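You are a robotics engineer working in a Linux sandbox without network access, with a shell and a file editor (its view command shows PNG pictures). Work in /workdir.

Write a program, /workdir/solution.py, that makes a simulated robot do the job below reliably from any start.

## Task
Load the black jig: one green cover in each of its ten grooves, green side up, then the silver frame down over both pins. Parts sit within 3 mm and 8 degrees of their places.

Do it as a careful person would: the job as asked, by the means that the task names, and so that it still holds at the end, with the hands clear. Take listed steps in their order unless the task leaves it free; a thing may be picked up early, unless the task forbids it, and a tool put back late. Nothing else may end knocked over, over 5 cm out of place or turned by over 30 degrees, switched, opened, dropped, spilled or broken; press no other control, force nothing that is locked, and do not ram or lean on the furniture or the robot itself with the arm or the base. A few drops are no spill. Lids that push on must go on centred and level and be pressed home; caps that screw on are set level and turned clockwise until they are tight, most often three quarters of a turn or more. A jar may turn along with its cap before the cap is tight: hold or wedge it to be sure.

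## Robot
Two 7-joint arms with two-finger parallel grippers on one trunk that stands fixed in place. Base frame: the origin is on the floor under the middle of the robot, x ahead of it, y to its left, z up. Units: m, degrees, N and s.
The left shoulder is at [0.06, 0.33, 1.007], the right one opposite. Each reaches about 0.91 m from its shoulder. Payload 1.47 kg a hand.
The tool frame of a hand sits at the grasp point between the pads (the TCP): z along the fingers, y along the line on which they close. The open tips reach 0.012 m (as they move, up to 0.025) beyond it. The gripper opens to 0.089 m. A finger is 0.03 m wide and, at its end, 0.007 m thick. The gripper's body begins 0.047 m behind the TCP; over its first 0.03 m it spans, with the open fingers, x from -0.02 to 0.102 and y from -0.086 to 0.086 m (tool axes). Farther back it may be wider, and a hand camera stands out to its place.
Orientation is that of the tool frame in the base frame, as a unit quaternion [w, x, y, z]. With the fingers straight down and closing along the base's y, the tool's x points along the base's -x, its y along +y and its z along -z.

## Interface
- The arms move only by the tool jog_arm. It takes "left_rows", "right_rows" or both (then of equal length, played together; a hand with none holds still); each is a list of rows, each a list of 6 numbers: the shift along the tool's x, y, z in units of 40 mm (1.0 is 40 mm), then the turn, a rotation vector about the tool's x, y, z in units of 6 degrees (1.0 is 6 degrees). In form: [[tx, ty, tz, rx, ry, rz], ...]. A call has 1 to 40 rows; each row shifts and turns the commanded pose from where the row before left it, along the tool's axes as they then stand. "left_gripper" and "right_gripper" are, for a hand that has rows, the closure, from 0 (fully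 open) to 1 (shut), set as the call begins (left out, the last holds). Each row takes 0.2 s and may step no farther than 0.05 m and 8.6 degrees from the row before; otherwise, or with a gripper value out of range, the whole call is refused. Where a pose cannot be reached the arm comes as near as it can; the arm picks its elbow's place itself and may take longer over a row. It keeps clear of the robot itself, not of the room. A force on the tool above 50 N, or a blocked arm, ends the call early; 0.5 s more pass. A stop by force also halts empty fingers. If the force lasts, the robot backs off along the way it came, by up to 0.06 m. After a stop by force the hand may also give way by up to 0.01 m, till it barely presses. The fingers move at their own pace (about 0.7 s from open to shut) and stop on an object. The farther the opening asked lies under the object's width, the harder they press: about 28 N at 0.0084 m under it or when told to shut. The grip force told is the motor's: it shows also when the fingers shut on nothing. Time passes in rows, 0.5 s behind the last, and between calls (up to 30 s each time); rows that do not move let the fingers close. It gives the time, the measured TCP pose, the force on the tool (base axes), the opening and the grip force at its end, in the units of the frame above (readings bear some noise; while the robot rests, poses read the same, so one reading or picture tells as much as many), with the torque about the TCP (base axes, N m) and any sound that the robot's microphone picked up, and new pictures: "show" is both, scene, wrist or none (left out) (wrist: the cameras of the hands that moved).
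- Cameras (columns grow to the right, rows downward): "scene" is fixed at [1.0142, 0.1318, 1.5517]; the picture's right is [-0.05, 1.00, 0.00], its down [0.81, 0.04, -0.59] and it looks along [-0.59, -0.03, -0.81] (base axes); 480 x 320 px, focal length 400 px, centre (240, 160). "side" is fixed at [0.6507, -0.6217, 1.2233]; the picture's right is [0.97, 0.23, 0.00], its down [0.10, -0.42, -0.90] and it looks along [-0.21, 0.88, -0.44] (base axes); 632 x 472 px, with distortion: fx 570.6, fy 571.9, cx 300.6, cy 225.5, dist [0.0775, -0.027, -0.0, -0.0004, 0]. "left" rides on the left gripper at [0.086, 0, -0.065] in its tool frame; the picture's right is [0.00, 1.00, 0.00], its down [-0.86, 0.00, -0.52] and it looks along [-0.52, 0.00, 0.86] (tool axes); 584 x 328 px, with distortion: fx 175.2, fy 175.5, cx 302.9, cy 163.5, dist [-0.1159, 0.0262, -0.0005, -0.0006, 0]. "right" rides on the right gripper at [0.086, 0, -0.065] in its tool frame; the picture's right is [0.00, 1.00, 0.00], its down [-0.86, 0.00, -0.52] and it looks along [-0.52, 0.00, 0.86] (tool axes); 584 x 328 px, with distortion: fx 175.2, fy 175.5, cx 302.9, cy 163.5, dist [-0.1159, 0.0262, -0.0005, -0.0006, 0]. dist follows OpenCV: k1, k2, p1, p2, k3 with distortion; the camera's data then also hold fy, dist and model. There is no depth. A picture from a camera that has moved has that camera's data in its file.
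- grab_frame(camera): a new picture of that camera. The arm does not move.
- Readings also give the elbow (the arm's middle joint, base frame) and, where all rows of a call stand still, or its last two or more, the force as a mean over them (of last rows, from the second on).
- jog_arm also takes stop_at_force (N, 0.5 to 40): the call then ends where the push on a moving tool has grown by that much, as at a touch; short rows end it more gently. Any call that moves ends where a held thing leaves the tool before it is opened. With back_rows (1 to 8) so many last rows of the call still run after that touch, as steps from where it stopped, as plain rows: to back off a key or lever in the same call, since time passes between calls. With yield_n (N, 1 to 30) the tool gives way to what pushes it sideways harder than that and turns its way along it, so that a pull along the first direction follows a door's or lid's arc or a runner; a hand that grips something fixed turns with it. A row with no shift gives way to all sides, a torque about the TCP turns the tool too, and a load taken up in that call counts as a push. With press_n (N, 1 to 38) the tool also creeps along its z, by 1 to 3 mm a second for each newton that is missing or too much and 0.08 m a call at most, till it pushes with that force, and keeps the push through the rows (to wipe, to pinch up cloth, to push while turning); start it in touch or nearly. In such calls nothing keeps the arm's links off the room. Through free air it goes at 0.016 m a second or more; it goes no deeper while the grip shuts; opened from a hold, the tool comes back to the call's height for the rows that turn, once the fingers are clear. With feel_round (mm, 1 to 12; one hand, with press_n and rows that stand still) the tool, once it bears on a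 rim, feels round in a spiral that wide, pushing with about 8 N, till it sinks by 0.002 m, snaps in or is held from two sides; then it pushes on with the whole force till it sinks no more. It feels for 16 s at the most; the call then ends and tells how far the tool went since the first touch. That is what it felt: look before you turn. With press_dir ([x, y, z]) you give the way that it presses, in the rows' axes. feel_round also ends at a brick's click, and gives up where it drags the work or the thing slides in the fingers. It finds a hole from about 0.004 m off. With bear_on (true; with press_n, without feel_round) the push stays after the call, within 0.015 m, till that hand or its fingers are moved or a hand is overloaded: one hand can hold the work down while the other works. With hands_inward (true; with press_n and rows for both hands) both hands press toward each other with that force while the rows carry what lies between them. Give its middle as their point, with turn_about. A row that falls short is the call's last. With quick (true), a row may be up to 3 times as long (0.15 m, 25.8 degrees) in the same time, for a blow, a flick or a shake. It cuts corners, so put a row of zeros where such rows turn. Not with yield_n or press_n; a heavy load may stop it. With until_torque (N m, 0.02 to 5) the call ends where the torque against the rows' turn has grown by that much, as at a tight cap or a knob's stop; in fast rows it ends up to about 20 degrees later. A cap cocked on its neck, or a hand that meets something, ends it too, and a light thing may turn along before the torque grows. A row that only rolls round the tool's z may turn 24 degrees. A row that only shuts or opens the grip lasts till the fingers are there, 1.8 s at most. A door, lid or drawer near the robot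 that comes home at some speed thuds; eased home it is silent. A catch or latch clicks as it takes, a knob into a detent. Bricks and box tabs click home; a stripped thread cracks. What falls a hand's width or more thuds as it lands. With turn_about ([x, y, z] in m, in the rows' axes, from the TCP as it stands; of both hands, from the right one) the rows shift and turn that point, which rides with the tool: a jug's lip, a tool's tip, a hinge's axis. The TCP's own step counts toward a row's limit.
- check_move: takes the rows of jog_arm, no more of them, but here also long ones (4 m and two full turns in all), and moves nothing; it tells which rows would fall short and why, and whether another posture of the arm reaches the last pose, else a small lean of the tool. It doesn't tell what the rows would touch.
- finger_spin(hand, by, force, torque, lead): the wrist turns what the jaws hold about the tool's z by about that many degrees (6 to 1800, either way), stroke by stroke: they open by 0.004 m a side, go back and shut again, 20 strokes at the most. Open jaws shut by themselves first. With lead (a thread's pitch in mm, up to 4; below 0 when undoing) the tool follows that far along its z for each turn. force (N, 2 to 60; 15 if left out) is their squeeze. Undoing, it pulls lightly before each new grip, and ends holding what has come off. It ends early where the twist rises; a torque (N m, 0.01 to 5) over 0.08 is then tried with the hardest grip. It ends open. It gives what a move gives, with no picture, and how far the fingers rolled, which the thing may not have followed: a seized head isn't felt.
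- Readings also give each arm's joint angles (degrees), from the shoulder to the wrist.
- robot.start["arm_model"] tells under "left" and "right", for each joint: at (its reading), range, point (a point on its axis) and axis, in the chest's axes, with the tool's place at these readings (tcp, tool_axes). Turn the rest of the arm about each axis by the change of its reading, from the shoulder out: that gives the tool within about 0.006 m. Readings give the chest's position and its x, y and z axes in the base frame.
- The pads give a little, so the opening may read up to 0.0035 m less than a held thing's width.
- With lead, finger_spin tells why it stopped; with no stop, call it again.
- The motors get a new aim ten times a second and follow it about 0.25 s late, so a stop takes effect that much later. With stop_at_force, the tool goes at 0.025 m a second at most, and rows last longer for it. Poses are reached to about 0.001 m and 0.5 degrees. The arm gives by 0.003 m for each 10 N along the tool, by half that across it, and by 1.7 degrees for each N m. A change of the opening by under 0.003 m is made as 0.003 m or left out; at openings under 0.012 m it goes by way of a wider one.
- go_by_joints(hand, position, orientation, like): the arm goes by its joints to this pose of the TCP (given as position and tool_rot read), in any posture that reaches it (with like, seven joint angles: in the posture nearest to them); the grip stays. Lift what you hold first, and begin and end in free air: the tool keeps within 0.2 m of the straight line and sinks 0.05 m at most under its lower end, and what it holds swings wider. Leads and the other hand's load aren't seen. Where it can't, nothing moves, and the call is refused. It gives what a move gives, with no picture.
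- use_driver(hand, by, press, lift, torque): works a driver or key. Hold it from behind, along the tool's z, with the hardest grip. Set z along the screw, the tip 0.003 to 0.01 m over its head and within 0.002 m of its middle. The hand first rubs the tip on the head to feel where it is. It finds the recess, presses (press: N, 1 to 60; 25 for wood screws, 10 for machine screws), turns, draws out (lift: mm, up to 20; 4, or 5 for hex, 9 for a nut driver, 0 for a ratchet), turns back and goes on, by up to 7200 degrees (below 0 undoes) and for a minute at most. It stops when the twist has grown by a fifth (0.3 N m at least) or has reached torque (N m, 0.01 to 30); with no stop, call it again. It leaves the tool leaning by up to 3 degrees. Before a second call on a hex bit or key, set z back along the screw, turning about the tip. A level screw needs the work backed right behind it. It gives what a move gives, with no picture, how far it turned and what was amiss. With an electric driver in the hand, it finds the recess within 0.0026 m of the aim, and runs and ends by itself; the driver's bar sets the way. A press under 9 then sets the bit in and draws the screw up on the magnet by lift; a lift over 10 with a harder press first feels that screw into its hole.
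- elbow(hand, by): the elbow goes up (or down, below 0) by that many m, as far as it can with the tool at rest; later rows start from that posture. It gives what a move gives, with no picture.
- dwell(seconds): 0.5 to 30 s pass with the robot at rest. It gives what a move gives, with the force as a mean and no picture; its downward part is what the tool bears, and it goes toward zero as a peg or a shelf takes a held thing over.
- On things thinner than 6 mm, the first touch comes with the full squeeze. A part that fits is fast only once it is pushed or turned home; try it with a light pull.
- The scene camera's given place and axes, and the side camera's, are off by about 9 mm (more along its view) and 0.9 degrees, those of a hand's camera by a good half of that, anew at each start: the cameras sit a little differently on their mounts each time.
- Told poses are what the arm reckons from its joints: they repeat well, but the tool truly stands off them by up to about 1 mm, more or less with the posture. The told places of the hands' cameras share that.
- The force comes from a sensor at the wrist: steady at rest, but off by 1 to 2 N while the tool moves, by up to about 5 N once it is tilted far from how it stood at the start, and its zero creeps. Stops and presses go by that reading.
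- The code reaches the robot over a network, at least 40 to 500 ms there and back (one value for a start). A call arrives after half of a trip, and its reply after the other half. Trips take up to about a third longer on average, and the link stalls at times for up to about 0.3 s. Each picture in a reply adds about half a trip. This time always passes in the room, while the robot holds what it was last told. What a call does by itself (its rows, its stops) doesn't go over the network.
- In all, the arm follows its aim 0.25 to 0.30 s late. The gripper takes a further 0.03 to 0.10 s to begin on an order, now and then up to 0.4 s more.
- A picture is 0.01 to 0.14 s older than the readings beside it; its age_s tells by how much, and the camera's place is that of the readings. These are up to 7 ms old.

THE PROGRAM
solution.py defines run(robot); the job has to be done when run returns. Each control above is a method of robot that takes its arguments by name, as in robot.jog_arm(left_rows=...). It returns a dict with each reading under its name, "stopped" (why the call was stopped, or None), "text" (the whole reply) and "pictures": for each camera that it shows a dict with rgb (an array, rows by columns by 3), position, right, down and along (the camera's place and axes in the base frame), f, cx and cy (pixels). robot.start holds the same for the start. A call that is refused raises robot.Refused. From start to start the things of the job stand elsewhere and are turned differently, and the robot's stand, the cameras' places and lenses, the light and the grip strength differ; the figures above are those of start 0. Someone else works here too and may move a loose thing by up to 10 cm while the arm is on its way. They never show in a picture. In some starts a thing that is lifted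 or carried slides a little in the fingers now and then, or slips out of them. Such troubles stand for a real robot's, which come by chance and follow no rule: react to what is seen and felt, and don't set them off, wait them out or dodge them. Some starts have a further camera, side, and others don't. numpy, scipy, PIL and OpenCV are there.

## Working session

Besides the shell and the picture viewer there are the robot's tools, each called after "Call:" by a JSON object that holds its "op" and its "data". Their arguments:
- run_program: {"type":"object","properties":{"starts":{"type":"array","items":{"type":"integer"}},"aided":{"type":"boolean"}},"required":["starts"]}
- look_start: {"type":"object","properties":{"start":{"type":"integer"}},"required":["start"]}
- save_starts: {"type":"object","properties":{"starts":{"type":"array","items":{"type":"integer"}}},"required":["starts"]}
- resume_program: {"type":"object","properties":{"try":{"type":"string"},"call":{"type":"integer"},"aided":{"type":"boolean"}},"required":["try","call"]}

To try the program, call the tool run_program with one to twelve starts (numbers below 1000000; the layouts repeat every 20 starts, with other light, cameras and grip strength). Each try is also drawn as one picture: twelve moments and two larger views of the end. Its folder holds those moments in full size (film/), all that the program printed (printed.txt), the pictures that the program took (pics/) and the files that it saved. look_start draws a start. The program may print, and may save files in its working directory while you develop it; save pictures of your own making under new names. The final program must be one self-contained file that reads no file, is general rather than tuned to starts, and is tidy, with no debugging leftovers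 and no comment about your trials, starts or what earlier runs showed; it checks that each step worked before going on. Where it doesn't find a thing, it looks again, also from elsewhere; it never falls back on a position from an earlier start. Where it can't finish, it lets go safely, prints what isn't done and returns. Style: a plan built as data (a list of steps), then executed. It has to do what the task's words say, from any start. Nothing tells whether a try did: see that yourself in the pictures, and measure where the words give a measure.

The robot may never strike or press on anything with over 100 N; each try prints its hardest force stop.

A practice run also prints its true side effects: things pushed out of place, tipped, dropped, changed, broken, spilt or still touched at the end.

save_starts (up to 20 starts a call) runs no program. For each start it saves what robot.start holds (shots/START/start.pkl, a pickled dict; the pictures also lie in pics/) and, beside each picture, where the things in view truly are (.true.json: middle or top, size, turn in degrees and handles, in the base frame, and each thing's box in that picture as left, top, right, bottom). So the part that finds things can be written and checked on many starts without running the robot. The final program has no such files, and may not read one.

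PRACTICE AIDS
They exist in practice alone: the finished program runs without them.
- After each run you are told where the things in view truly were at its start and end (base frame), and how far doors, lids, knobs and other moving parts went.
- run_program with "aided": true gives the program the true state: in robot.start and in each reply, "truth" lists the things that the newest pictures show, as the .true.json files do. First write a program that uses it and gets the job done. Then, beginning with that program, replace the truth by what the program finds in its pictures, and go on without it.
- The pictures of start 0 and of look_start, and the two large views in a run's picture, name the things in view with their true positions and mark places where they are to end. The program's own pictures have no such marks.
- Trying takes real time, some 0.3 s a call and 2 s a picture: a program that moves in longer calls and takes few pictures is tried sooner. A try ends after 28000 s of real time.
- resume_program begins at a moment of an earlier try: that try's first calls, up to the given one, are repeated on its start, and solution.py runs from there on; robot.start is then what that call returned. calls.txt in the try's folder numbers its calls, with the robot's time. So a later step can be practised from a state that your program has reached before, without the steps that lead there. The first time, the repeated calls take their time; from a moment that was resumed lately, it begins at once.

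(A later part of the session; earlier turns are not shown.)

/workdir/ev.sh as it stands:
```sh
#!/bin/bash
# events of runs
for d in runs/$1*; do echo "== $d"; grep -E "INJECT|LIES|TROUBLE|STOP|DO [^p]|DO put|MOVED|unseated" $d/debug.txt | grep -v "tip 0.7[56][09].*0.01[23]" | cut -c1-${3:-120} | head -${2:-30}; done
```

Call:
{"op": "run_program", "data": {"starts": [21,22,28,40], "aided": true}}

```text
start 21: the program ran to its end; ended at 1573 s after 661 calls; force stops 0; side effects: none; picture: runs/031_start21/film.png
truly, at the start (base frame, m): black grooved jig middle [0.62, 0.224, 0.777], turned 177.0 degrees; green cover middle [0.59, 0.139, 0.774], turned -3.0 degrees; green cover middle [0.586, 0.099, 0.774], turned -1.0 degrees; green cover middle [0.584, 0.059, 0.774], turned -1.0 degrees; green cover middle [0.582, 0.018, 0.774], turned -3.0 degrees; green cover middle [0.579, -0.022, 0.774], turned -6.0 degrees; green cover middle [0.578, -0.062, 0.774], turned -3.0 degrees; green cover middle [0.575, -0.102, 0.774], turned -1.0 degrees; green cover middle [0.573, -0.141, 0.774], turned -4.0 degrees; green cover middle [0.571, -0.181, 0.774], turned -5.0 degrees; green cover middle [0.569, -0.222, 0.774], turned -6.0 degrees; hold-down frame middle [0.722, -0.165, 0.764], turned -63.0 degrees; ribbed cover rest middle [0.579, -0.041, 0.766], turned -94.0 degrees
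truly, at the end (base frame, m): black grooved jig middle [0.62, 0.224, 0.777], turned 177.0 degrees; green cover middle [0.686, 0.22, 0.776], turned -93.0 degrees; green cover middle [0.553, 0.226, 0.776], turned 87.0 degrees; green cover middle [0.672, 0.22, 0.776], turned -93.0 degrees; green cover middle [0.657, 0.222, 0.776], turned -93.0 degrees; green cover middle [0.643, 0.223, 0.776], turned -93.0 degrees; green cover middle [0.628, 0.224, 0.776], turned -93.0 degrees; green cover middle [0.613, 0.225, 0.776], turned -93.0 degrees; green cover middle [0.584, 0.226, 0.776], turned -93.0 degrees; green cover middle [0.598, 0.226, 0.776], turned -93.0 degrees; green cover middle [0.568, 0.227, 0.776], turned 86.0 degrees; hold-down frame middle [0.619, 0.224, 0.782], turned -4.0 degrees
truly, parts that move: roller wheel turns from 0 (shut) to 360 (open) degrees: 0.4 at the start, 0.4 to 0.4 on the way, 0.4 at the end; press ram slides from 0 (shut) to 28 (open) mm: 0 at the start, 0 to 0 on the way, 0 at the end; press lever turns from 0 (shut) to 80 (open) degrees: -0 at the start, -0 to -0 on the way, -0 at the end; clear key slides from 0 (shut) to 2 (open) mm: -0 at the start, -0 to -0 on the way, -0 at the end; plus-one key slides from 0 (shut) to 2 (open) mm: -0 at the start, -0 to -0 on the way, -0 at the end
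seat cover 1: injected drop
seat cover 2: injected drop
seat cover 2: the left hand was stopped (stopped in row 18 (left hand): the held thing left the tool; the commanded pose is now the measured one)
seat cover 2: injected drop
seat cover 5: injected drop
seat cover 10: the fingers met something on their way to the cover
put the frame over the pins: injected drop
Done: ten covers are seated and the frame is down over both pins.

start 22: the program ran to its end; ended at 2328 s after 941 calls; force stops 0; side effects: none; picture: runs/031_start22/film.png
truly, at the start (base frame, m): black grooved jig middle [0.65, 0.08, 0.777], turned -90.0 degrees; green cover middle [0.51, 0.171, 0.774], turned 5.0 degrees; green cover middle [0.512, 0.131, 0.774], turned 7.0 degrees; green cover middle [0.515, 0.091, 0.774], turned 7.0 degrees; green cover middle [0.52, 0.05, 0.774], turned 5.0 degrees; green cover middle [0.523, 0.01, 0.774], turned 3.0 degrees; green cover middle [0.527, -0.03, 0.774], turned 5.0 degrees; green cover middle [0.53, -0.07, 0.774], turned 8.0 degrees; green cover middle [0.533, -0.109, 0.774], turned 5.0 degrees; green cover middle [0.537, -0.149, 0.774], turned 3.0 degrees; green cover middle [0.541, -0.189, 0.774], turned 3.0 degrees; hold-down frame middle [0.674, -0.18, 0.764], turned -60.0 degrees; ribbed cover rest middle [0.525, -0.01, 0.766], turned -85.0 degrees; press lever middle [0.859, -0.17, 1.078], turned to -0.0 degrees (shut 0.0, open 80.0)
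truly, at the end (base frame, m): black grooved jig middle [0.656, 0.075, 0.777], turned -90.0 degrees; green cover middle [0.656, 0.009, 0.776], turned -1.0 degrees; green cover middle [0.655, 0.141, 0.776], turned 0.0 degrees; green cover middle [0.656, 0.038, 0.776], turned 0.0 degrees; green cover middle [0.657, 0.126, 0.776], turned 0.0 degrees; green cover middle [0.656, 0.111, 0.776], turned 0.0 degrees; green cover middle [0.657, 0.097, 0.776], turned 0.0 degrees; green cover middle [0.655, 0.023, 0.776], turned -1.0 degrees; green cover middle [0.656, 0.082, 0.776], turned 0.0 degrees; green cover middle [0.655, 0.067, 0.776], turned 0.0 degrees; green cover middle [0.656, 0.052, 0.776], turned 0.0 degrees; hold-down frame middle [0.656, 0.075, 0.782], turned 90.0 degrees
truly, parts that move: press lever turns from 0 (shut) to 80 (open) degrees: -0 at the start, -0 to -0 on the way, -0 at the end; roller wheel turns from 0 (shut) to 360 (open) degrees: 0.4 at the start, 0.4 to 0.4 on the way, 0.4 at the end; press ram slides from 0 (shut) to 28 (open) mm: 0 at the start, 0 to 0 on the way, 0 at the end; clear key slides from 0 (shut) to 2 (open) mm: -0 at the start, -0 to -0 on the way, -0 at the end; plus-one key slides from 0 (shut) to 2 (open) mm: -0 at the start, -0 to -0 on the way, -0 at the end; top small drawer unit drawer slides from 0 (shut) to 315 (open) mm: 0 at the start, 0 to 0 on the way, 0 at the end
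seat cover 1: injected drop
seat cover 1: injected drop
seat cover 2: injected drop
seat cover 5: injected drop
seat cover 5: the fingers met something on their way to the upturned cover
seat cover 5: the cover has shifted in the fingers
seat cover 8: the cover is not where it was
seat cover 9: the fingers met something on their way to the upturned cover
seat cover 9: the fingers met something on their way to the cover
seat cover 9: the fingers met something on their way to the cover
seat cover 10: the cover is not where it was
seat cover 10: the fingers met something on their way to the cover
seat cover 10: the fingers met something on their way to the cover
seat cover 10: the cover is not where it was
put the frame over the pins: the right hand was stopped (stopped in row 5 (right hand): the held thing left the tool; the commanded pose is now the measured one)
Done: ten covers are seated and the frame is down over both pins.

start 28: the program ran to its end; ended at 2134 s after 920 calls; force stops 0; side effects: none; picture: runs/031_start28/film.png
truly, at the start (base frame, m): black grooved jig middle [0.6, 0.23, 0.777], turned -90.0 degrees; green cover middle [0.492, 0.326, 0.774], turned -1.0 degrees; green cover middle [0.489, 0.286, 0.774], turned 1.0 degrees; green cover middle [0.488, 0.246, 0.774], turned 1.0 degrees; green cover middle [0.488, 0.205, 0.774], turned -2.0 degrees; green cover middle [0.486, 0.165, 0.774], turned -4.0 degrees; green cover middle [0.487, 0.124, 0.774], turned -2.0 degrees; green cover middle [0.485, 0.084, 0.774], turned 1.0 degrees; green cover middle [0.484, 0.046, 0.774], turned -2.0 degrees; green cover middle [0.483, 0.005, 0.774], turned -3.0 degrees; green cover middle [0.483, -0.035, 0.774], turned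 -4.0 degrees; hold-down frame middle [0.597, 0.016, 0.764], turned -90.0 degrees; press lever middle [0.809, -0.02, 1.078], turned to -0.0 degrees (shut 0.0, open 80.0); ribbed cover rest middle [0.487, 0.145, 0.766], turned -92.0 degrees; press ram middle [0.82, 0.02, 0.875], slid to 0.0 (shut 0.0, open 0.028); plastic cover middle [0.698, 0.48, 0.776], turned -90.0 degrees
truly, at the end (base frame, m): black grooved jig middle [0.6, 0.23, 0.777], turned -90.0 degrees; green cover middle [0.602, 0.164, 0.776], turned -180.0 degrees; green cover middle [0.602, 0.208, 0.776], turned 0.0 degrees; green cover middle [0.601, 0.297, 0.776], turned -1.0 degrees; green cover middle [0.598, 0.178, 0.776], turned 0.0 degrees; green cover middle [0.601, 0.282, 0.776], turned 0.0 degrees; green cover middle [0.601, 0.267, 0.776], turned -1.0 degrees; green cover middle [0.601, 0.252, 0.776], turned -1.0 degrees; green cover middle [0.601, 0.193, 0.776], turned 0.0 degrees; green cover middle [0.6, 0.237, 0.776], turned 0.0 degrees; green cover middle [0.6, 0.223, 0.776], turned 0.0 degrees; hold-down frame middle [0.6, 0.229, 0.782], turned -90.0 degrees; plastic cover middle [0.698, 0.48, 0.776], turned -90.0 degrees; plastic cover middle [0.713, 0.48, 0.776], turned -90.0 degrees; plastic cover middle [0.728, 0.48, 0.776], turned -90.0 degrees; plastic cover middle [0.699, 0.644, 0.776], turned -94.0 degrees
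truly, parts that move: press lever turns from 0 (shut) to 80 (open) degrees: -0 at the start, -0 to -0 on the way, -0 at the end; press ram slides from 0 (shut) to 28 (open) mm: 0 at the start, 0 to 0 on the way, 0 at the end; roller wheel turns from 0 (shut) to 360 (open) degrees: 0.4 at the start, 0.4 to 0.4 on the way, 0.4 at the end; plus-one key slides from 0 (shut) to 2 (open) mm: -0 at the start, -0 to -0 on the way, -0 at the end; clear key slides from 0 (shut) to 2 (open) mm: -0 at the start, -0 to -0 on the way, -0 at the end
seat cover 1: injected drop
seat cover 1: the left hand was stopped (stopped in row 11 (left hand): the held thing left the tool; the commanded pose is now the measured one)
seat cover 1: injected drop
seat cover 2: injected drop
seat cover 2: the left hand was stopped (stopped in row 6 (left hand): the held thing left the tool; the commanded pose is now the measured one)
seat cover 5: the fingers met something on their way to the cover
seat cover 5: injected drop
seat cover 9: the fingers met something on their way to the cover
seat cover 9: the left hand was stopped (stopped in row 9 (left hand): the held thing left the tool; the commanded pose is now the measured one)
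seat cover 9: it found no way there; nothing moved
put the frame over the pins: the left hand was stopped (stopped in row 5 (left hand): the held thing left the tool; the commanded pose is now the measured one)
put the frame over the pins: injected drop
put the frame over the pins: the fingers met something on their way to the cover
put the frame over the pins: the fingers met something on their way to the cover
put the frame over the pins: the frame is not where it was
Done: ten covers are seated and the frame is down over both pins.

start 40: the program ran to its end; ended at 3605 s after 1238 calls; force stops 0; side effects: jg cover5 on the floor; picture: runs/031_start40/film.png
truly, at the start (base frame, m): black grooved jig middle [0.708, 0.221, 0.777], turned -75.0 degrees; green cover middle [0.584, 0.225, 0.774], turned -4.0 degrees; green cover middle [0.579, 0.185, 0.774], turned -2.0 degrees; green cover middle [0.576, 0.145, 0.774], turned -2.0 degrees; green cover middle [0.574, 0.104, 0.774], turned -5.0 degrees; green cover middle [0.57, 0.065, 0.774], turned -7.0 degrees; green cover middle [0.568, 0.024, 0.774], turned -5.0 degrees; green cover middle [0.564, -0.016, 0.774], turned -2.0 degrees; green cover middle [0.561, -0.054, 0.774], turned -5.0 degrees; green cover middle [0.558, -0.094, 0.774], turned -6.0 degrees; green cover middle [0.556, -0.135, 0.774], turned -7.0 degrees; hold-down frame middle [0.692, -0.022, 0.764], turned 82.0 degrees; ribbed cover rest middle [0.569, 0.045, 0.766], turned -95.0 degrees
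truly, at the end (base frame, m): black grooved jig middle [0.708, 0.221, 0.777], turned -75.0 degrees; green cover middle [0.69, 0.285, 0.776], turned 15.0 degrees; green cover middle [0.694, 0.271, 0.776], turned 15.0 degrees; green cover middle [0.722, 0.171, 0.776], turned 16.0 degrees; green cover middle [0.717, 0.185, 0.776], turned -164.0 degrees; green cover middle [0.699, 0.257, 0.776], turned 16.0 degrees; green cover middle [0.249, 0.464, 0.002], turned -40.0 degrees; green cover middle [0.701, 0.242, 0.776], turned 15.0 degrees; green cover middle [0.706, 0.228, 0.776], turned 15.0 degrees; green cover middle [0.711, 0.214, 0.776], turned 16.0 degrees; green cover middle [0.713, 0.199, 0.776], turned 16.0 degrees; hold-down frame middle [0.692, -0.022, 0.764], turned 82.0 degrees
truly, parts that move: roller wheel turns from 0 (shut) to 360 (open) degrees: 0.4 at the start, 0.4 to 0.4 on the way, 0.4 at the end; press ram slides from 0 (shut) to 28 (open) mm: 0 at the start, 0 to 0 on the way, 0 at the end; press lever turns from 0 (shut) to 80 (open) degrees: -0 at the start, -0 to -0 on the way, -0 at the end; plus-one key slides from 0 (shut) to 2 (open) mm: -0 at the start, -0 to -0 on the way, -0 at the end; clear key slides from 0 (shut) to 2 (open) mm: -0 at the start, -0 to -0 on the way, -0 at the end
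seat cover 3: injected drop
seat cover 3: the fingers met something on their way to the cover
seat cover 3: injected drop
seat cover 4: injected drop
seat cover 4: the fingers met something on their way to the cover
seat cover 6: injected drop
seat cover 8: the fingers met something on their way to the cover
seat cover 8: the fingers met something on their way to the cover
seat cover 8: the fingers met something on their way to the cover
seat cover 8: there is no room to push the cover
seat cover 9: the fingers met something on their way to the cover
seat cover 9: the fingers met something on their way to the cover
seat cover 9: the cover is not in the fingers
seat cover 9: the fingers met something on their way to the cover
seat cover 9: the fingers met something on their way to the cover
seat cover 9: no loose cover was found
seat cover 9: the cover is not where it was
seat cover 9: the cover is not where it was
seat cover 10: no loose cover was found
seat cover 10: no loose cover was found
seat cover 10: no loose cover was found
seat cover 10: no loose cover was found
seat cover 10: no loose cover was found
seat cover 10: no loose cover was found
seat cover 10: no loose cover was found
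seat cover 10: no loose cover was found
seat cover 10: no loose cover was found
seat cover 10: no loose cover was found
seat cover 10: no loose cover was found
seat cover 10: no loose cover was found
seat cover 10: no loose cover was found
seat cover 10: no loose cover was found
seat cover 10: no loose cover was found
seat cover 10: no loose cover was found
Not done: seat cover 10; check all ten covers; put the frame over the pins; take the hands clear
```

```bash
cd /workdir; ./ev.sh 031_start40 200 170; ls runs | tail -8
```

```text
== runs/031_start40
[218s c111] INJECT cover [0.635, 0.238, 0.83]
[223s c114]    LIES [0.635, 0.228, 0.762] 64.0 0
[223s c114] TROUBLE injected drop
[256s c128] DO examine cover [0.635, 0.227, 0.76]
[280s c138] STOP left [0.6367, 0.231, 0.7913] tip 0.7635 [-0.4, -0.2, 0.4] 0.0236 stopped in row 16 (left hand): the force on the tool changed by as much as was asked; th
[280s c138] TROUBLE the fingers met something on their way to the cover
[320s c156] INJECT cover [0.612, 0.186, 0.829]
[325s c159]    LIES [0.635, 0.228, 0.762] 64.0 0
[325s c159]    LIES [0.623, 0.205, 0.767] -120.0 0
[325s c159] TROUBLE injected drop
[420s c204] INJECT cover [0.624, 0.18, 0.83]
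[424s c207]    LIES [0.635, 0.228, 0.762] 64.0 0
[424s c207]    LIES [0.623, 0.205, 0.767] -120.0 0
[424s c207]    LIES [0.619, 0.172, 0.769] 50.0 20
[424s c207] TROUBLE injected drop
[477s c224] DO examine cover [0.622, 0.172, 0.772]
[501s c234] STOP left [0.6244, 0.1766, 0.7973] tip 0.7717 [-0.3, -0.5, 0.7] 0.0236 stopped in row 15 (left hand): the force on the tool changed by as much as was asked; t
[501s c234] TROUBLE the fingers met something on their way to the cover
[620s c298] INJECT cover [0.703, 0.21, 0.829]
[624s c301]    LIES [0.635, 0.228, 0.762] 64.0 0
[624s c301]    LIES [0.623, 0.205, 0.767] -120.0 0
[624s c301]    LIES [0.619, 0.172, 0.769] 50.0 20
[624s c301]    LIES [0.699, 0.212, 0.777] 12.0 3
[624s c301] TROUBLE injected drop
[640s c308]    groove [0.71, 0.213] unseated err [11.3, 0.7, -0.0] 3.2 tilt 3
[640s c308] DO tidy_jig
[642s c310]    groove [0.71, 0.213] unseated err [11.4, 0.7, -0.0] 3.2 tilt 3
[642s c310] DO rub_cover [0.699, 0.211, 0.773] 
[654s c314] STOP left [0.7028, 0.2106, 0.8071] tip 0.7798 [0.1, -0.7, 0.4] 0.0 stopped in row 11 (left hand): the force on the tool changed by as much as was asked; the c
[670s c321]    groove [0.71, 0.213] unseated err [-2.6, -1.3, 0.0] 0.2 tilt 0
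[670s c321] DO tidy_jig
[673s c323]    groove [0.71, 0.213] unseated err [-2.6, -1.2, -0.0] 0.1 tilt 0
[673s c323] DO rub_cover [0.713, 0.213, 0.773] 
[686s c327] STOP left [0.7171, 0.2136, 0.8053] tip 0.778 [-0.4, -0.5, 0.7] 0.0 stopped in row 15 (left hand): the force on the tool changed by as much as was asked; the c
[743s c357] DO examine cover [0.637, 0.23, 0.772]
[767s c367] STOP left [0.6444, 0.2464, 0.8003] tip 0.7737 [-0.4, -0.6, 1.1] 0.024 stopped in row 13 (left hand): the force on the tool changed by as much as was asked; th
[767s c367] TROUBLE the fingers met something on their way to the cover
[796s c379] DO examine cover [0.62, 0.21, 0.772]
[820s c389] STOP left [0.6443, 0.2456, 0.7998] tip 0.7727 [-0.4, -0.7, 1.1] 0.0244 stopped in row 13 (left hand): the force on the tool changed by as much as was asked; t
[820s c389] TROUBLE the fingers met something on their way to the cover
[924s c418] DO examine cover [0.621, 0.172, 0.772]
[948s c428] STOP left [0.6345, 0.1886, 0.7946] tip 0.769 [-0.3, -0.6, 1.2] 0.0236 stopped in row 15 (left hand): the force on the tool changed by as much as was asked; th
[948s c428] TROUBLE the fingers met something on their way to the cover
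[1004s c448] DO make_room cover [0.615, 0.162, 0.772]
[1020s c454] TROUBLE there is no room to push the cover
[1058s c468] DO set_aside cover [0.63, 0.227, 0.772]
[1070s c472] DO examine cover [0.63, 0.227, 0.772]
[1094s c482] STOP left [0.6378, 0.2333, 0.7907] tip 0.7638 [-0.8, -0.5, 1.3] 0.0244 stopped in row 16 (left hand): the force on the tool changed by as much as was asked; 
[1104s c489] DO put_down [0.592, 0.307, 0.76]
[1141s c506] DO examine cover [0.566, 0.307, 0.76]
[1192s c535] DO set_aside cover [0.618, 0.174, 0.772]
[1208s c543] DO examine cover [0.618, 0.174, 0.772]
[1232s c553] STOP left [0.6242, 0.1778, 0.7975] tip 0.7718 [-0.7, -0.4, 1.0] 0.024 stopped in row 14 (left hand): the force on the tool changed by as much as was asked; t
[1232s c553] TROUBLE the fingers met something on their way to the cover
[1257s c563] DO examine cover [0.636, 0.218, 0.772]
[1281s c573] STOP left [0.6441, 0.2441, 0.7991] tip 0.7712 [-0.4, -0.5, 1.1] 0.0236 stopped in row 13 (left hand): the force on the tool changed by as much as was asked; 
[1281s c573] TROUBLE the fingers met something on their way to the cover
[1318s c588] DO examine cover [0.621, 0.172, 0.772]
[1343s c598] STOP left [0.6339, 0.1892, 0.7896] tip 0.7638 [-0.6, -0.8, 1.2] 0.0236 stopped in row 16 (left hand): the force on the tool changed by as much as was asked; 
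[1350s c604] TROUBLE the cover is not in the fingers
[1383s c617] DO examine cover [0.638, 0.23, 0.772]
[1407s c627] STOP left [0.6439, 0.2443, 0.7998] tip 0.772 [-0.1, -0.7, 1.7] 0.0244 stopped in row 13 (left hand): the force on the tool changed by as much as was asked; t
[1407s c627] TROUBLE the fingers met something on their way to the cover
[1454s c645] DO examine cover [0.637, 0.231, 0.772]
[1478s c655] STOP left [0.6326, 0.22, 0.7917] tip 0.7639 [-0.2, -0.6, 1.5] 0.024 stopped in row 16 (left hand): the force on the tool changed by as much as was asked; the
[1478s c655] TROUBLE the fingers met something on their way to the cover
[1512s c668] DO make_room cover [0.631, 0.236, 0.772]
[1550s c679] MOVED ribbed cover rest [-2.0, 0.0, 0.0, 0.0]
[1550s c679] STOP left [0.6332, 0.2319, 0.7858] tip 0.7611 [-0.2, -0.6, 0.4] 0.0 stopped in row 18 (left hand): the force on the tool changed by as much as was asked; the
[1618s c704] TROUBLE no loose cover was found
[1744s c731] TROUBLE the cover is not where it was
[1811s c755] DO set_aside cover [0.621, 0.236, 0.772]
[1844s c758] TROUBLE the cover is not where it was
[1912s c783] DO make_room cover [0.621, 0.234, 0.772]
[1958s c790] DO take cover 
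[1977s c800] DO put_down [0.604, 0.337, 0.76]
[1984s c802] STOP left [0.6043, 0.3371, 0.7868] tip 0.7654 [-0.2, -0.5, 0.5] 0.0596 stopped in row 22 (left hand): the force on the tool changed by as much as was asked; 
[2091s c834] DO examine cover [0.601, 0.339, 0.76]
[2115s c844] STOP left [0.602, 0.3438, 0.7878] tip 0.76 [-0.6, -1.0, 1.0] 0.0236 stopped in row 16 (left hand): the force on the tool changed by as much as was asked; the
[2187s c877] TROUBLE no loose cover was found
[2281s c901] TROUBLE no loose cover was found
[2374s c923] TROUBLE no loose cover was found
[2467s c946] TROUBLE no loose cover was found
[2553s c968] TROUBLE no loose cover was found
[2651s c992] TROUBLE no loose cover was found
[2747s c1016] TROUBLE no loose cover was found
[2836s c1038] TROUBLE no loose cover was found
[2932s c1061] TROUBLE no loose cover was found
[3028s c1085] TROUBLE no loose cover was found
[3121s c1107] TROUBLE no loose cover was found
[3221s c1130] TROUBLE no loose cover was found
[3308s c1152] TROUBLE no loose cover was found
[3390s c1176] TROUBLE no loose cover was found
[3482s c1200] TROUBLE no loose cover was found
[3574s c1222] TROUBLE no loose cover was found
029_start70
029_start71
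029_start72
030_start61
031_start21
031_start22
031_start28
031_start40
```

```bash
cd /workdir; wc -l src/*.py; cat src/e_job.py
```

```text
  157 src/a_geometry.py
  544 src/b_vision.py
  157 src/c_hands.py
   84 src/d_routes.py
  595 src/e_job.py
   26 src/x_drop.py
   18 src/x_flip.py
   12 src/x_frame.py
   26 src/x_inject.py
   15 src/x_pins.py
    7 src/x_resume.py
   15 src/x_rub.py
   78 src/z_debug.py
 1734 total


# ---------------------------------------------------------------- the job

LEFT, RIGHT = 0, 1
PARKING = [tool_for(level(0.35, y, 1.0, 0), 0, FULL_OPENING) for y in (0.5, -0.5)]
LOOKOUTS = [(LEFT, 0.60, 0.14), (RIGHT, 0.60, -0.10), (LEFT, 0.52, 0.28), (LEFT, 0.66, 0.02),
            (RIGHT, 0.50, -0.02), (RIGHT, 0.66, -0.24), (LEFT, 0.68, 0.34), (LEFT, 0.52, 0.50)]
OVERVIEW = Stance(0, 24, 0.07, 0.13)
CLOSE_UP = Stance(0, 18, 0.065, 0.005)
THREE_SIDES = [Stance(-65, 14, 0.01, 0.005), Stance(5, 20, 0.035, 0.005), Stance(65, 14, 0.01, 0.005)]
ALL_ROUND = [Stance(0, 26, 0.08, 0.07), Stance(-35, 8, 0.06, 0.03), *THREE_SIDES, Stance(35, 8, 0.06, 0.03)]
ASIDE = 70 * MM
# Where the frame is tried on the pins: along and across the jig in mm, and a turn in degrees.
FRAME_TRIALS = [(0, 0, 0), (0, 1.3, 0), (0, -1.3, 0), (1.3, 0, 0), (-1.3, 0, 0), (0, 0, 0.7), (0, 0, -0.7)]
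# The tool's leans when it takes an upturned cover and when it lets it go.
TURNING_LEANS = -20, 80

# A part in a hand: its pose in the tool frame, and the route that it is on.
Load = namedtuple("Load", "shape pose route")


def foremost(items, count=1):
    return list(itertools.islice(items, count))


class Job:
    """The steps of the job, and what is known about the parts."""

    def __init__(self, robot):
        self.hands = [Hand(robot, "left"), Hand(robot, "right")]
        self.lookouts = list(LOOKOUTS)
        self.attempts = []
        self.load = self.frame_home = None
        self.forget()

    def forget(self):
        self.jig, self.grooves, self.covers, self.overviews = None, {}, [], []

    def attempts_at(self, place):
        return sum(apart(place, earlier) < 25 * MM for earlier in self.attempts)

    # -------- the hands' turns

    def park(self, hand):
        parking = PARKING[self.hands.index(hand)]
        if not is_near(hand.pose, parking, 10 * MM, 5):
            hand.rise_clear(20 * MM)
            hand.move(parking, 40 * MM)

    def park_both(self):
        for hand in self.hands:
            self.park(hand)

    def rest_arms(self):
        self.park_both()
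        for hand in self.hands:
            hand.straighten()

    def call(self, hand):
        """Give the bench to one hand."""
        self.park(self.hands[1 - self.hands.index(hand)])
        return hand

    def call_nearest(self, place):
        return self.call(min(self.hands, key=lambda hand: hand.distance_to(place)))

    # -------- getting to know the hands

    def calibrate(self, side):
        """Feel for the bench, then find how the camera sits on the hand."""
        hand = self.call(self.hands[side])
        hand.lens.mount = hand.told_mount
        for x, y in [place for owner, *place in self.lookouts if owner == side]:
            view = hand.look_at(level(x, y, BENCH, 0), OVERVIEW)
            parts = [(shape, pose) for shape in (JIG, FRAME) for pose in search_whole(view, shape)[:1]]
            if parts:
                break
        else:
            raise Trouble("neither the jig nor the frame was found")
        shape, pose = min(parts, key=lambda part: hand.distance_to(part[1]))
        self.feel_bench(hand, view, pose)
        seen = self.circle(hand, shape, laid_flat(pose, BENCH), ALL_ROUND)
        if triangulate(shape, seen, laid_flat(seen[0][1], BENCH), LYING, MOUNT_PLAY)[1] > 0.6:
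            raise Trouble(f"the {hand.name} camera's pictures of the {shape.name} do not agree")

    def feel_bench(self, hand, view, part):
        """Touch a bare spot near a part, to learn at what reading the fingertips meet the bench."""
        for spot in bare_spots(view, part, 25 * MM):
            touch = tool_for(spot @ rigid((-12 * MM, 0, 0)), 12, COVER_WIDTH)
            if hand.stretch(touch) < EASY_STRETCH:
                break
        else:
            raise Trouble("no bare bench was found to feel")
        hand.open_to(COVER_WIDTH)
        hand.move(raised(touch, CLEAR - BENCH))
        touched = hand.feel_toward(raised(touch, 8 * MM)) or hand.feel_toward(raised(touch, -8 * MM), MM)
        error = hand.tip_height - BENCH
        hand.rise_clear()
        under = Plan(hand.look_at(spot, CLOSE_UP), spot, 16 * MM, 15 * MM, MM)
        green = np.mean(under.rgb[..., 1] > under.rgb[..., 0] + 12)
        if not touched or abs(error) > 6 * MM or green < 0.97:
            raise Trouble("the bench was not felt where it was seen")
        hand.height_error += error

    # -------- finding the parts

    def survey(self):
        """Pictures from high above the bench, each taken when it is first needed."""
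        for number, (side, x, y) in enumerate(self.lookouts):
            if number == len(self.overviews):
                self.overviews.append(self.call(self.hands[side]).look_at(level(x, y, BENCH, 0), OVERVIEW))
            yield self.overviews[number]

    def sightings(self, shape):
        """Where a part seems to lie; first by the views that show it whole."""
        for finder in (search_whole, search_bench):
            for view in self.survey():
                yield from finder(view, shape)

    def find(self, shape):
        for pose in self.sightings(shape):
            return pose
        raise Trouble(f"the {shape.name} was not found")

    def spot(self, view, shape, near):
        """The pose that one view gives for the part nearest to a place, or None."""
        window = 2 * shape.half_length, shape.half_length + shape.half_width
        poses = search(view, shape, near, window, self.seated_covers() if shape is COVER else ())
        return turned_like(min(poses, key=lambda pose: apart(pose, near)), near) if poses else None

    def circle(self, hand, shape, near, stances):
        """Views of a part from several sides, each with the pose that it gives."""
        outward = hand.outward(near)
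        views = [hand.look_at(near, stance._replace(yaw=stance.yaw + outward)) for stance in stances]
        seen = [(view, pose) for view in views if (pose := self.spot(view, shape, near)) is not None]
        if len(seen) < 0.6 * len(stances):
            raise Trouble(f"the {shape.name} is not where it was")
        return seen

    def examine(self, shape, near):
        """The pose of a part that may lie at any height and slope."""
        return agreed_pose(shape, self.circle(self.call_nearest(near), shape, near, THREE_SIDES))

    def sight(self, hand, shape, near):
        """The pose of a part that the hand hovers over, or None unless it plainly lies flat."""
        view = hand.look()
        pose = self.spot(view, shape, near)
        if pose is None:
            raise Trouble(f"the {shape.name} is not where it was")
        for z in (shape.usual_z, BENCH):
            if abs(pose[2, 3] - z) < 4.5 * MM and tilt(pose) < 4 and shape is not UPTURNED:
                return fit([view], shape, laid_flat(pose, z)).pose
        return None

    def follow_jig(self, view):
        """Bring the jig's pose up to date; it is loose and may have been moved."""
        found = fit([view], JIG, self.jig)
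        if not is_sure(found):
            pose = self.spot(view, JIG, self.jig)
            if pose is None:
                raise Trouble("the jig is not where it was")
            found = fit([view], JIG, laid_flat(pose, BENCH))
        self.jig = found.pose

    def jig_stays(self, view):
        """Whether a view from close above the jig, which shows its ends poorly, agrees with its pose."""
        found = fit([view], JIG, self.jig)
        along, across, _, _, _, turn = abs(twist_between(self.jig, found.pose))
        return is_sure(found, 0.3) and along < 6 and across < 2 and turn < 1.5

    def look_across(self, part):
        """A close view of the jig or the frame, along the grooves."""
        hand = self.call_nearest(part)
        yaw = hand.outward(part) + wrapped(heading(part) + 90 - hand.outward(part), 180)
        return hand.look_at(laid_flat(part, BENCH), CLOSE_UP._replace(yaw=yaw))

    def inspect_grooves(self):
        if self.jig is None:
            self.jig = laid_flat(self.find(JIG), BENCH)
        for _ in range(3):
            before, view = self.jig, self.look_across(self.jig)
            self.follow_jig(view)
            if is_near(before, self.jig, 25 * MM, 15):
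                break
        self.grooves = {number: groove_state(view, groove_pose(self.jig, number))
                        for number in range(GROOVES)}
        return view

    def grooves_that_are(self, wanted):
        return [number for number, state in self.grooves.items() if state == wanted]

    def seated_covers(self):
        return [groove_pose(self.jig, number) for number in self.grooves_that_are(SEATED)]

    def find_covers(self):
        """List the loose covers. If some are missing, look for pale backs that two views agree on."""
        def add(shape, pose):
            if all(kind is not shape or apart(pose, known) > 20 * MM for kind, known in self.covers):
                self.covers.append((shape, pose))

        seated = self.seated_covers()
        for view in self.survey():
            for pose in search_bench(view, COVER, seated):
                pose = fit([view], COVER, laid_flat(pose, RAIL_TOP)).pose
                if not any(is_near(turned_like(pose, cover), cover, 25 * MM, 12) for cover in seated):
                    add(COVER, pose)
            if len(self.covers) + len(seated) >= GROOVES:
                return
        backs = [pose for view in self.overviews for pose in search_upturned(view)]
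        for pose, other in itertools.combinations(backs, 2):
            if apart(pose, other) < 20 * MM and pose[0, 3] < self.jig[0, 3] + 75 * MM:
                add(UPTURNED, laid_flat(pose, RAIL_TOP))
        if not self.covers:
            raise Trouble("no loose cover was found")

    # -------- taking and carrying

    def pick(self, shape, grips_for, source, goals):
        """Take a part in the way that suits one of the goals best."""
        attempt, examined = self.attempts_at(source), False
        self.attempts.append(source)
        for _ in range(4):
            route = best_route(self.hands, grips_for, source, goals, attempt)
            hand, grip, part = self.call(route.hand), route.grip, route.start
            hand.open_to(grip.approach)
            hand.move(hovering(shape, part) @ grip.tool)
            if examined:
                break
            source = self.sight(hand, shape, part)
            if source is None:
                source, examined = self.examine(shape, part), True
            elif is_near(part, source, 8 * MM, 8):
                part = source
                hand.move(hovering(shape, part) @ grip.tool)
                break
        else:
            raise Trouble(f"the {shape.name} does not stay in its place")
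        self.grasp(shape, route._replace(start=part))
        return hand

    def take(self, shape, route):
        """Take a part that has just been examined."""
        self.call(route.hand).open_to(route.grip.approach)
        route.hand.move(hovering(shape, route.start) @ route.grip.tool)
        self.grasp(shape, route)

    def grasp(self, shape, route):
        _, hand, grip, part, _ = route
        target = part @ grip.tool
        if hand.feel_toward(target):
            closing = tip_reach(grip.width) - tip_reach(grip.approach)
            target = at_height(target, hand.pose[2, 3] + closing + 0.5 * MM)
            if tip_height(inverse(part) @ target, grip.width) > min(shape.height, 5 * MM):
                raise Trouble(f"the fingers met something on their way to the {shape.name}")
        hand.settle(target)
        hand.open_to(grip.squeeze)
        self.load, self.overviews = Load(shape, inverse(target) @ part, route), []
        self.check_grip()
        hand.rise(hovering(shape, part)[2, 3] - part[2, 3])
        self.check_grip()

    def is_holding(self):
        route = self.load.route
        return abs(route.hand.opening - route.grip.width) < 1.5 * MM + route.grip.width / 20

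    def check_grip(self):
        if not self.is_holding():
            raise Trouble(f"the {self.load.shape.name} is not in the fingers")

    def sight_load(self):
        """Measure how the part sits in the hand. Returns the view, with the part masked."""
        shape, pose, route = self.load
        view = route.hand.look()
        self.check_grip()
        found = fit([view], shape, view.tool @ pose, PINCHED, 7)
        if not is_sure(found, 0.3):
            raise Trouble(f"the {shape.name} has shifted in the fingers")
        self.load = Load(shape, inverse(view.tool) @ found.pose, route)
        view.hide_held(shape, found.pose)
        return view

    def tool_to_put(self, part):
        return turned_like(part, self.load.route.end) @ inverse(self.load.pose)

    def bring_to_jig(self, goal_of):
        """Carry the load to the jig's side, look from there, and go on to above its place."""
        shape, hand = self.load.shape, self.load.route.hand
        for _ in range(3):
            before, above = self.jig, self.tool_to_put(hovering(shape, goal_of(self.jig)))
            hand.move(min((shifted(above, side * self.jig[:3, 1]) for side in (ASIDE, -ASIDE)),
                          key=lambda tool: apart(tool @ hand.lens.mount, self.jig) + hand.strain(tool)))
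            self.follow_jig(self.sight_load())
            if is_near(before, self.jig, 15 * MM, 10):
                break
        above = self.tool_to_put(hovering(shape, goal_of(self.jig)))
        if not np.isfinite(hand.strain(above)):
            raise Trouble(f"the jig is out of the {hand.name} hand's reach")
        hand.move(above)

    def let_go(self):
        route, self.load = self.load.route, None
        route.hand.open_to(route.grip.release)
        route.hand.rise(max(CLEAR + 2 * MM - route.hand.tip_height, 10 * MM))

    def put_down(self, place):
        """Set the load down by feel: at a place or, if the hand can't get there, where it is."""
        shape, pose, route = self.load
        try:
            route.hand.rise_clear()
            route.hand.move(hovering(shape, place) @ inverse(pose))
        finally:
            if self.is_holding():
                route.hand.feel_toward(at_height(route.hand.pose @ pose, BENCH) @ inverse(pose), 2 * MM, 2)
            self.let_go()

    def recover(self):
        """Put back what a hand holds, take the hands clear and forget where the parts were."""
        self.forget()
        self.lookouts.append(self.lookouts.pop(0))
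        if self.load is not None and self.is_holding():
            self.put_down(self.load.route.start)
        self.load = None
        self.rest_arms()

    # -------- the covers

    def load_covers(self, count):
        """See to it that so many covers are seated, and that none lies askew on the jig."""
        for _ in range(2 * GROOVES):
            if not self.grooves:
                self.inspect_grooves()
            if self.grooves_that_are(UNSEATED):
                self.tidy_jig()
            elif len(self.grooves_that_are(SEATED)) >= count:
                return
            else:
                self.take_next_cover()
        raise Trouble("the covers do not stay in their grooves")

    def take_next_cover(self):
        """Work from left to right, and leave covers that gave trouble for later."""
        def rank(known):
            kind, pose = known
            return self.attempts_at(pose), kind is UPTURNED, -pose[1, 3]

        if not self.covers:
            self.find_covers()
        self.covers.sort(key=rank)
        shape, cover = self.covers.pop(0)
        if self.attempts_at(cover) % 4 == 2:
            self.make_room(shape, cover)
        elif self.attempts_at(cover) % 4 == 3:
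            self.set_aside(shape, cover)
        elif shape is UPTURNED:
            self.turn_over(cover)
        else:
            self.load_groove(cover)

    def load_groove(self, cover):
        """Put a cover into the empty groove that is farthest from the right hand."""
        def groove(jig):
            return groove_pose(jig, number)

        def tool_to_drop():
            tool = self.tool_to_put(groove(self.jig))
            return raised(tool, FRAME_SEAT + 1.4 * MM - tip_height(tool, COVER_WIDTH))

        number = max(self.grooves_that_are(EMPTY),
                     key=lambda empty: self.hands[RIGHT].distance_to(groove_pose(self.jig, empty)))
        grips_for = end_cover_grips if number in (0, GROOVES - 1) else cover_grips
        hand = self.pick(COVER, grips_for, cover, [groove(self.jig)])
        for attempt in range(3):
            before = self.jig
            self.bring_to_jig(groove)
            touched = hand.feel_toward(tool_to_drop())
            view = self.sight_load()
            if not touched and (self.jig_stays(view) or attempt and is_near(before, self.jig, MM, 0.5)):
                break
            hand.rise_clear()
        else:
            raise Trouble("the cover could not be brought down to its groove")
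        hand.settle(tool_to_drop())
        self.check_grip()
        self.let_go()
        self.grooves[number] = groove_state(hand.look(), groove(self.jig))
        if self.grooves[number] == SEATED:
            self.attempts.pop()
        else:
            self.forget()

    def tidy_jig(self):
        """Take off a cover that lies across the jig, or press home one that leans in its groove."""
        view, seated = self.inspect_grooves(), self.seated_covers()
        grooves = [groove_pose(self.jig, number) for number in self.grooves_that_are(UNSEATED)]
        if not grooves:
            return
        leaning = [(cover_along(view, groove, seated), groove) for groove in grooves]
        leaning = [(cover, groove) for cover, groove in leaning
                   if cover is not None and self.attempts_at(cover) % 4 < 3]
        strays = [(UPTURNED, pose) for pose in search_upturned(view)]
        strays += [(COVER, pose) for pose in search(view, COVER, self.jig, (0.15, 0.10), seated)
                   if not any(is_near(laid_flat(pose, COVER_SEAT), turned_like(cover, pose), 8 * MM, 7)
                              for cover, _ in leaning)]
        strays = [(shape, pose) for shape, pose in strays
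                  if any(apart(pose, groove) < 65 * MM for groove in grooves)]
        if strays:
            shape, cover = min(strays, key=lambda stray: self.attempts_at(stray[1]))
            (self.make_room if self.attempts_at(cover) % 3 == 2 else self.set_aside)(shape, cover)
        elif leaning:
            cover, groove = min(leaning, key=lambda pair: self.attempts_at(pair[0]))
            self.attempts.append(cover)
            self.rub_cover(cover, [groove[:3, 3] - cover[:3, 3]])
        else:
            raise Trouble("something lies on the grooves")
        self.forget()

    def rub_cover(self, cover, shifts):
        """Press on a cover with the shut fingers and slide it about."""
        _, hand, grip, cover, _ = best_route(self.hands, cover_grips, cover, [cover])
        self.call(hand).open_to(0)
        hand.move(hovering(COVER, cover) @ grip.tool)
        if not hand.feel_toward(raised(cover, 16 * MM) @ grip.tool):
            hand.feel_toward(raised(cover, 4 * MM) @ grip.tool, MM)
        hand.rub(shifts)
        hand.rise_clear()

    def push_cover(self, start, shift):
        _, hand, grip, start, _ = best_route(self.hands, pushing_grips, start, [shifted(start, shift)])
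        self.call(hand).open_to(0)
        hand.move(hovering(COVER, start) @ grip.tool)
        hand.feel_toward(start @ grip.tool)
        if hand.tip_height < start[2, 3] + 3 * MM:
            hand.feel_toward(shifted(hand.pose, shift), force=6)
        hand.rise_clear()

    def make_room(self, shape, cover):
        """Part a cover from what is too close beside it for a finger.

        One that lies on the jig or the rails is rubbed. Any other is taken by its ends, or pushed.
        """
        self.attempts.append(cover)
        rests, spots = foremost(self.sightings(REST)), self.spare_spots()
        hand = self.call_nearest(cover)
        seen = self.circle(hand, shape, cover, THREE_SIDES)
        cover, views = agreed_pose(shape, seen), [view for view, _ in seen]
        if cover[2, 3] > RAIL_TOP - 2.5 * MM:
            self.rub_cover(cover, [by * MM * cover[:3, 1] for by in (13, -26, 13)])
        else:
            floor = Floor(views, cover, fit(views, JIG, self.jig).pose,
                          [fit(views, REST, rest).pose for rest in rests])
            place = floor.place_for_fingers()
            if place is not None and self.attempts_at(cover) % 12 < 8:
                self.take(shape, best_route([hand], lengthwise_grips, place, spots))
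                self.put_down(self.load.route.end)
            else:
                self.push_cover(*floor.way_out())
        self.forget()

    def spare_spots(self):
        return [spot @ rigid(turn=(0, 0, yaw)) for view in foremost(self.survey(), 2)
                for spot in foremost(bare_spots(view, self.jig, 42 * MM)) for yaw in (0, 45, 90, 135)]

    def set_aside(self, shape, cover):
        """Lay a cover on the bare bench."""
        self.pick(shape, cover_grips, cover, self.spare_spots())
        self.put_down(self.load.route.end)
        self.forget()

    def turn_over(self, cover):
        """Take an upturned cover by one end, stand it on the other, past upright, and let it tip over."""
        hand, grip = self.call(self.hands[LEFT]), turning_grip(TURNING_LEANS[0])
        aside = level(self.jig[0, 3] - 0.02, np.clip(self.jig[1, 3] + 0.25, 0.35, 0.5), BENCH, 0)
        spots = bare_spots(hand.look_at(aside, OVERVIEW), aside, 55 * MM)
        places = (spot @ rigid(turn=(0, 0, hand.outward(spot) - turn)) for spot in spots for turn in (55, 75))
        places = foremost(place for place in places if hand.strain(place @ grip.tool) < 0.5)
        try:
            best_route(self.hands, cover_grips, cover, places)
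        except Trouble:
            return self.set_aside(UPTURNED, cover)
        self.pick(UPTURNED, cover_grips, cover, places)
        self.put_down(self.load.route.end)
        cover = laid_flat(self.examine(UPTURNED, places[0]), BENCH)
        self.take(UPTURNED, Route(0, hand, grip, cover, cover))
        half_length = rigid((COVER.half_length, 0, 0))
        upright = cover @ half_length @ rigid(turn=(0, TURNING_LEANS[0] - TURNING_LEANS[1], 0)) @ half_length
        hand.rise(50 * MM)
        hand.move(raised(upright, 45 * MM) @ grip.tool)
        hand.feel_toward(raised(upright, 8 * MM) @ grip.tool)
        self.let_go()
        hand.rise(80 * MM)
        self.forget()

    def check_covers(self):
        self.inspect_grooves()
        self.load_covers(GROOVES)

    # -------- the frame

    def seat_frame(self):
        def seat(jig):
            return at_height(jig, FRAME_SEAT)

        if self.frame_home is None:
            self.frame_home = laid_flat(self.find(FRAME), BENCH)
        elif self.frame_has_landed():
            return
        if not self.grooves:
            self.check_covers()
        frame = laid_flat(self.find(FRAME), BENCH)
        # The held frame will hide the pins, so measure the jig first, from the very pose that places it.
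        _, hand, grip, _, end = best_route(self.hands, frame_grips, frame, [seat(self.jig)],
                                           self.attempts_at(frame))
        self.call(hand).open_to(FULL_OPENING)
        hand.move(hovering(FRAME, end) @ grip.tool)
        self.follow_jig(hand.look())
        measured = self.jig
        self.pick(FRAME, frame_grips, frame, [seat(self.jig)])
        self.bring_to_jig(seat)
        if is_near(measured, self.jig, 3 * MM, 1.5):
            self.jig = measured
        self.lower_over_pins()
        self.let_go()
        if not self.frame_is_seated(seat(self.jig)):
            raise Trouble("the frame is not seated")

    def lower_over_pins(self):
        hand = self.load.route.hand
        for along, across, turn in FRAME_TRIALS:
            place = self.jig @ level(along * MM, across * MM, 0, turn)
            self.sight_load()
            hand.settle(self.tool_to_put(at_height(place, PIN_TOP + 4 * MM)))
            hand.feel_toward(self.tool_to_put(at_height(place, FRAME_SEAT - MM)), MM, 4)
            self.check_grip()
            if (hand.pose @ self.load.pose)[2, 3] < FRAME_SEAT + 3 * MM:
                return
            hand.rise_clear()
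        raise Trouble("the frame did not go down over the pins")

    def frame_has_landed(self):
        """After a mishap: whether the frame is seated after all. If it lies askew, take it off."""
        frame = self.examine(FRAME, self.find(FRAME))
        if frame[2, 3] > BENCH + 3 * MM:
            if self.frame_is_seated(frame):
                return True
            self.pick(FRAME, frame_grips, frame, [self.frame_home])
            self.put_down(self.load.route.end)
        return False

    def frame_is_seated(self, near):
        """Whether the frame lies flat on the covers, with all ten of them behind its window."""
        view = self.look_across(near)
        found = fit([view], FRAME, near, ANYHOW)
        grooves = [groove_pose(laid_flat(found.pose, BENCH), number) for number in range(GROOVES)]
        patches = [Plan(view, raised(groove, COVER.height), 10 * MM, 4 * MM, MM) for groove in grooves]
        return (is_sure(found) and abs(found.pose[2, 3] - FRAME_SEAT) < 3 * MM and tilt(found.pose) < 1.8
                and all(cover_or_glare(patch.rgb).mean() > 0.5 for patch in patches))


Step = namedtuple("Step", "what action arguments")
TRIES = 16

PLAN = [
    Step("turn the hands to the bench", Job.rest_arms, ()),
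    Step("calibrate the right hand", Job.calibrate, (RIGHT,)),
    Step("calibrate the left hand", Job.calibrate, (LEFT,)),
    *[Step(f"seat cover {count}", Job.load_covers, (count,)) for count in range(1, GROOVES + 1)],
    Step("check all ten covers", Job.check_covers, ()),
    Step("put the frame over the pins", Job.seat_frame, ()),
    Step("take the hands clear", Job.park_both, ()),
]
GIVING_UP = Step("let go safely", Job.recover, ())


def carry_out(job, step, robot):
    """Try a step a few times, beginning afresh after each mishap. Returns whether it worked."""
    for attempt in range(TRIES):
        try:
            if attempt:
                job.recover()
            step.action(job, *step.arguments)
            return True
        except (Trouble, robot.Refused) as trouble:
            print(f"{step.what}: {trouble}")
    return False


def run(robot):
    job = Job(robot)
    for number, step in enumerate(PLAN):
        if not carry_out(job, step, robot):
            carry_out(job, GIVING_UP, robot)
            print("Not done: " + "; ".join(step.what for step in PLAN[number:]))
            return
    print("Done: ten covers are seated and the frame is down over both pins.")
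```

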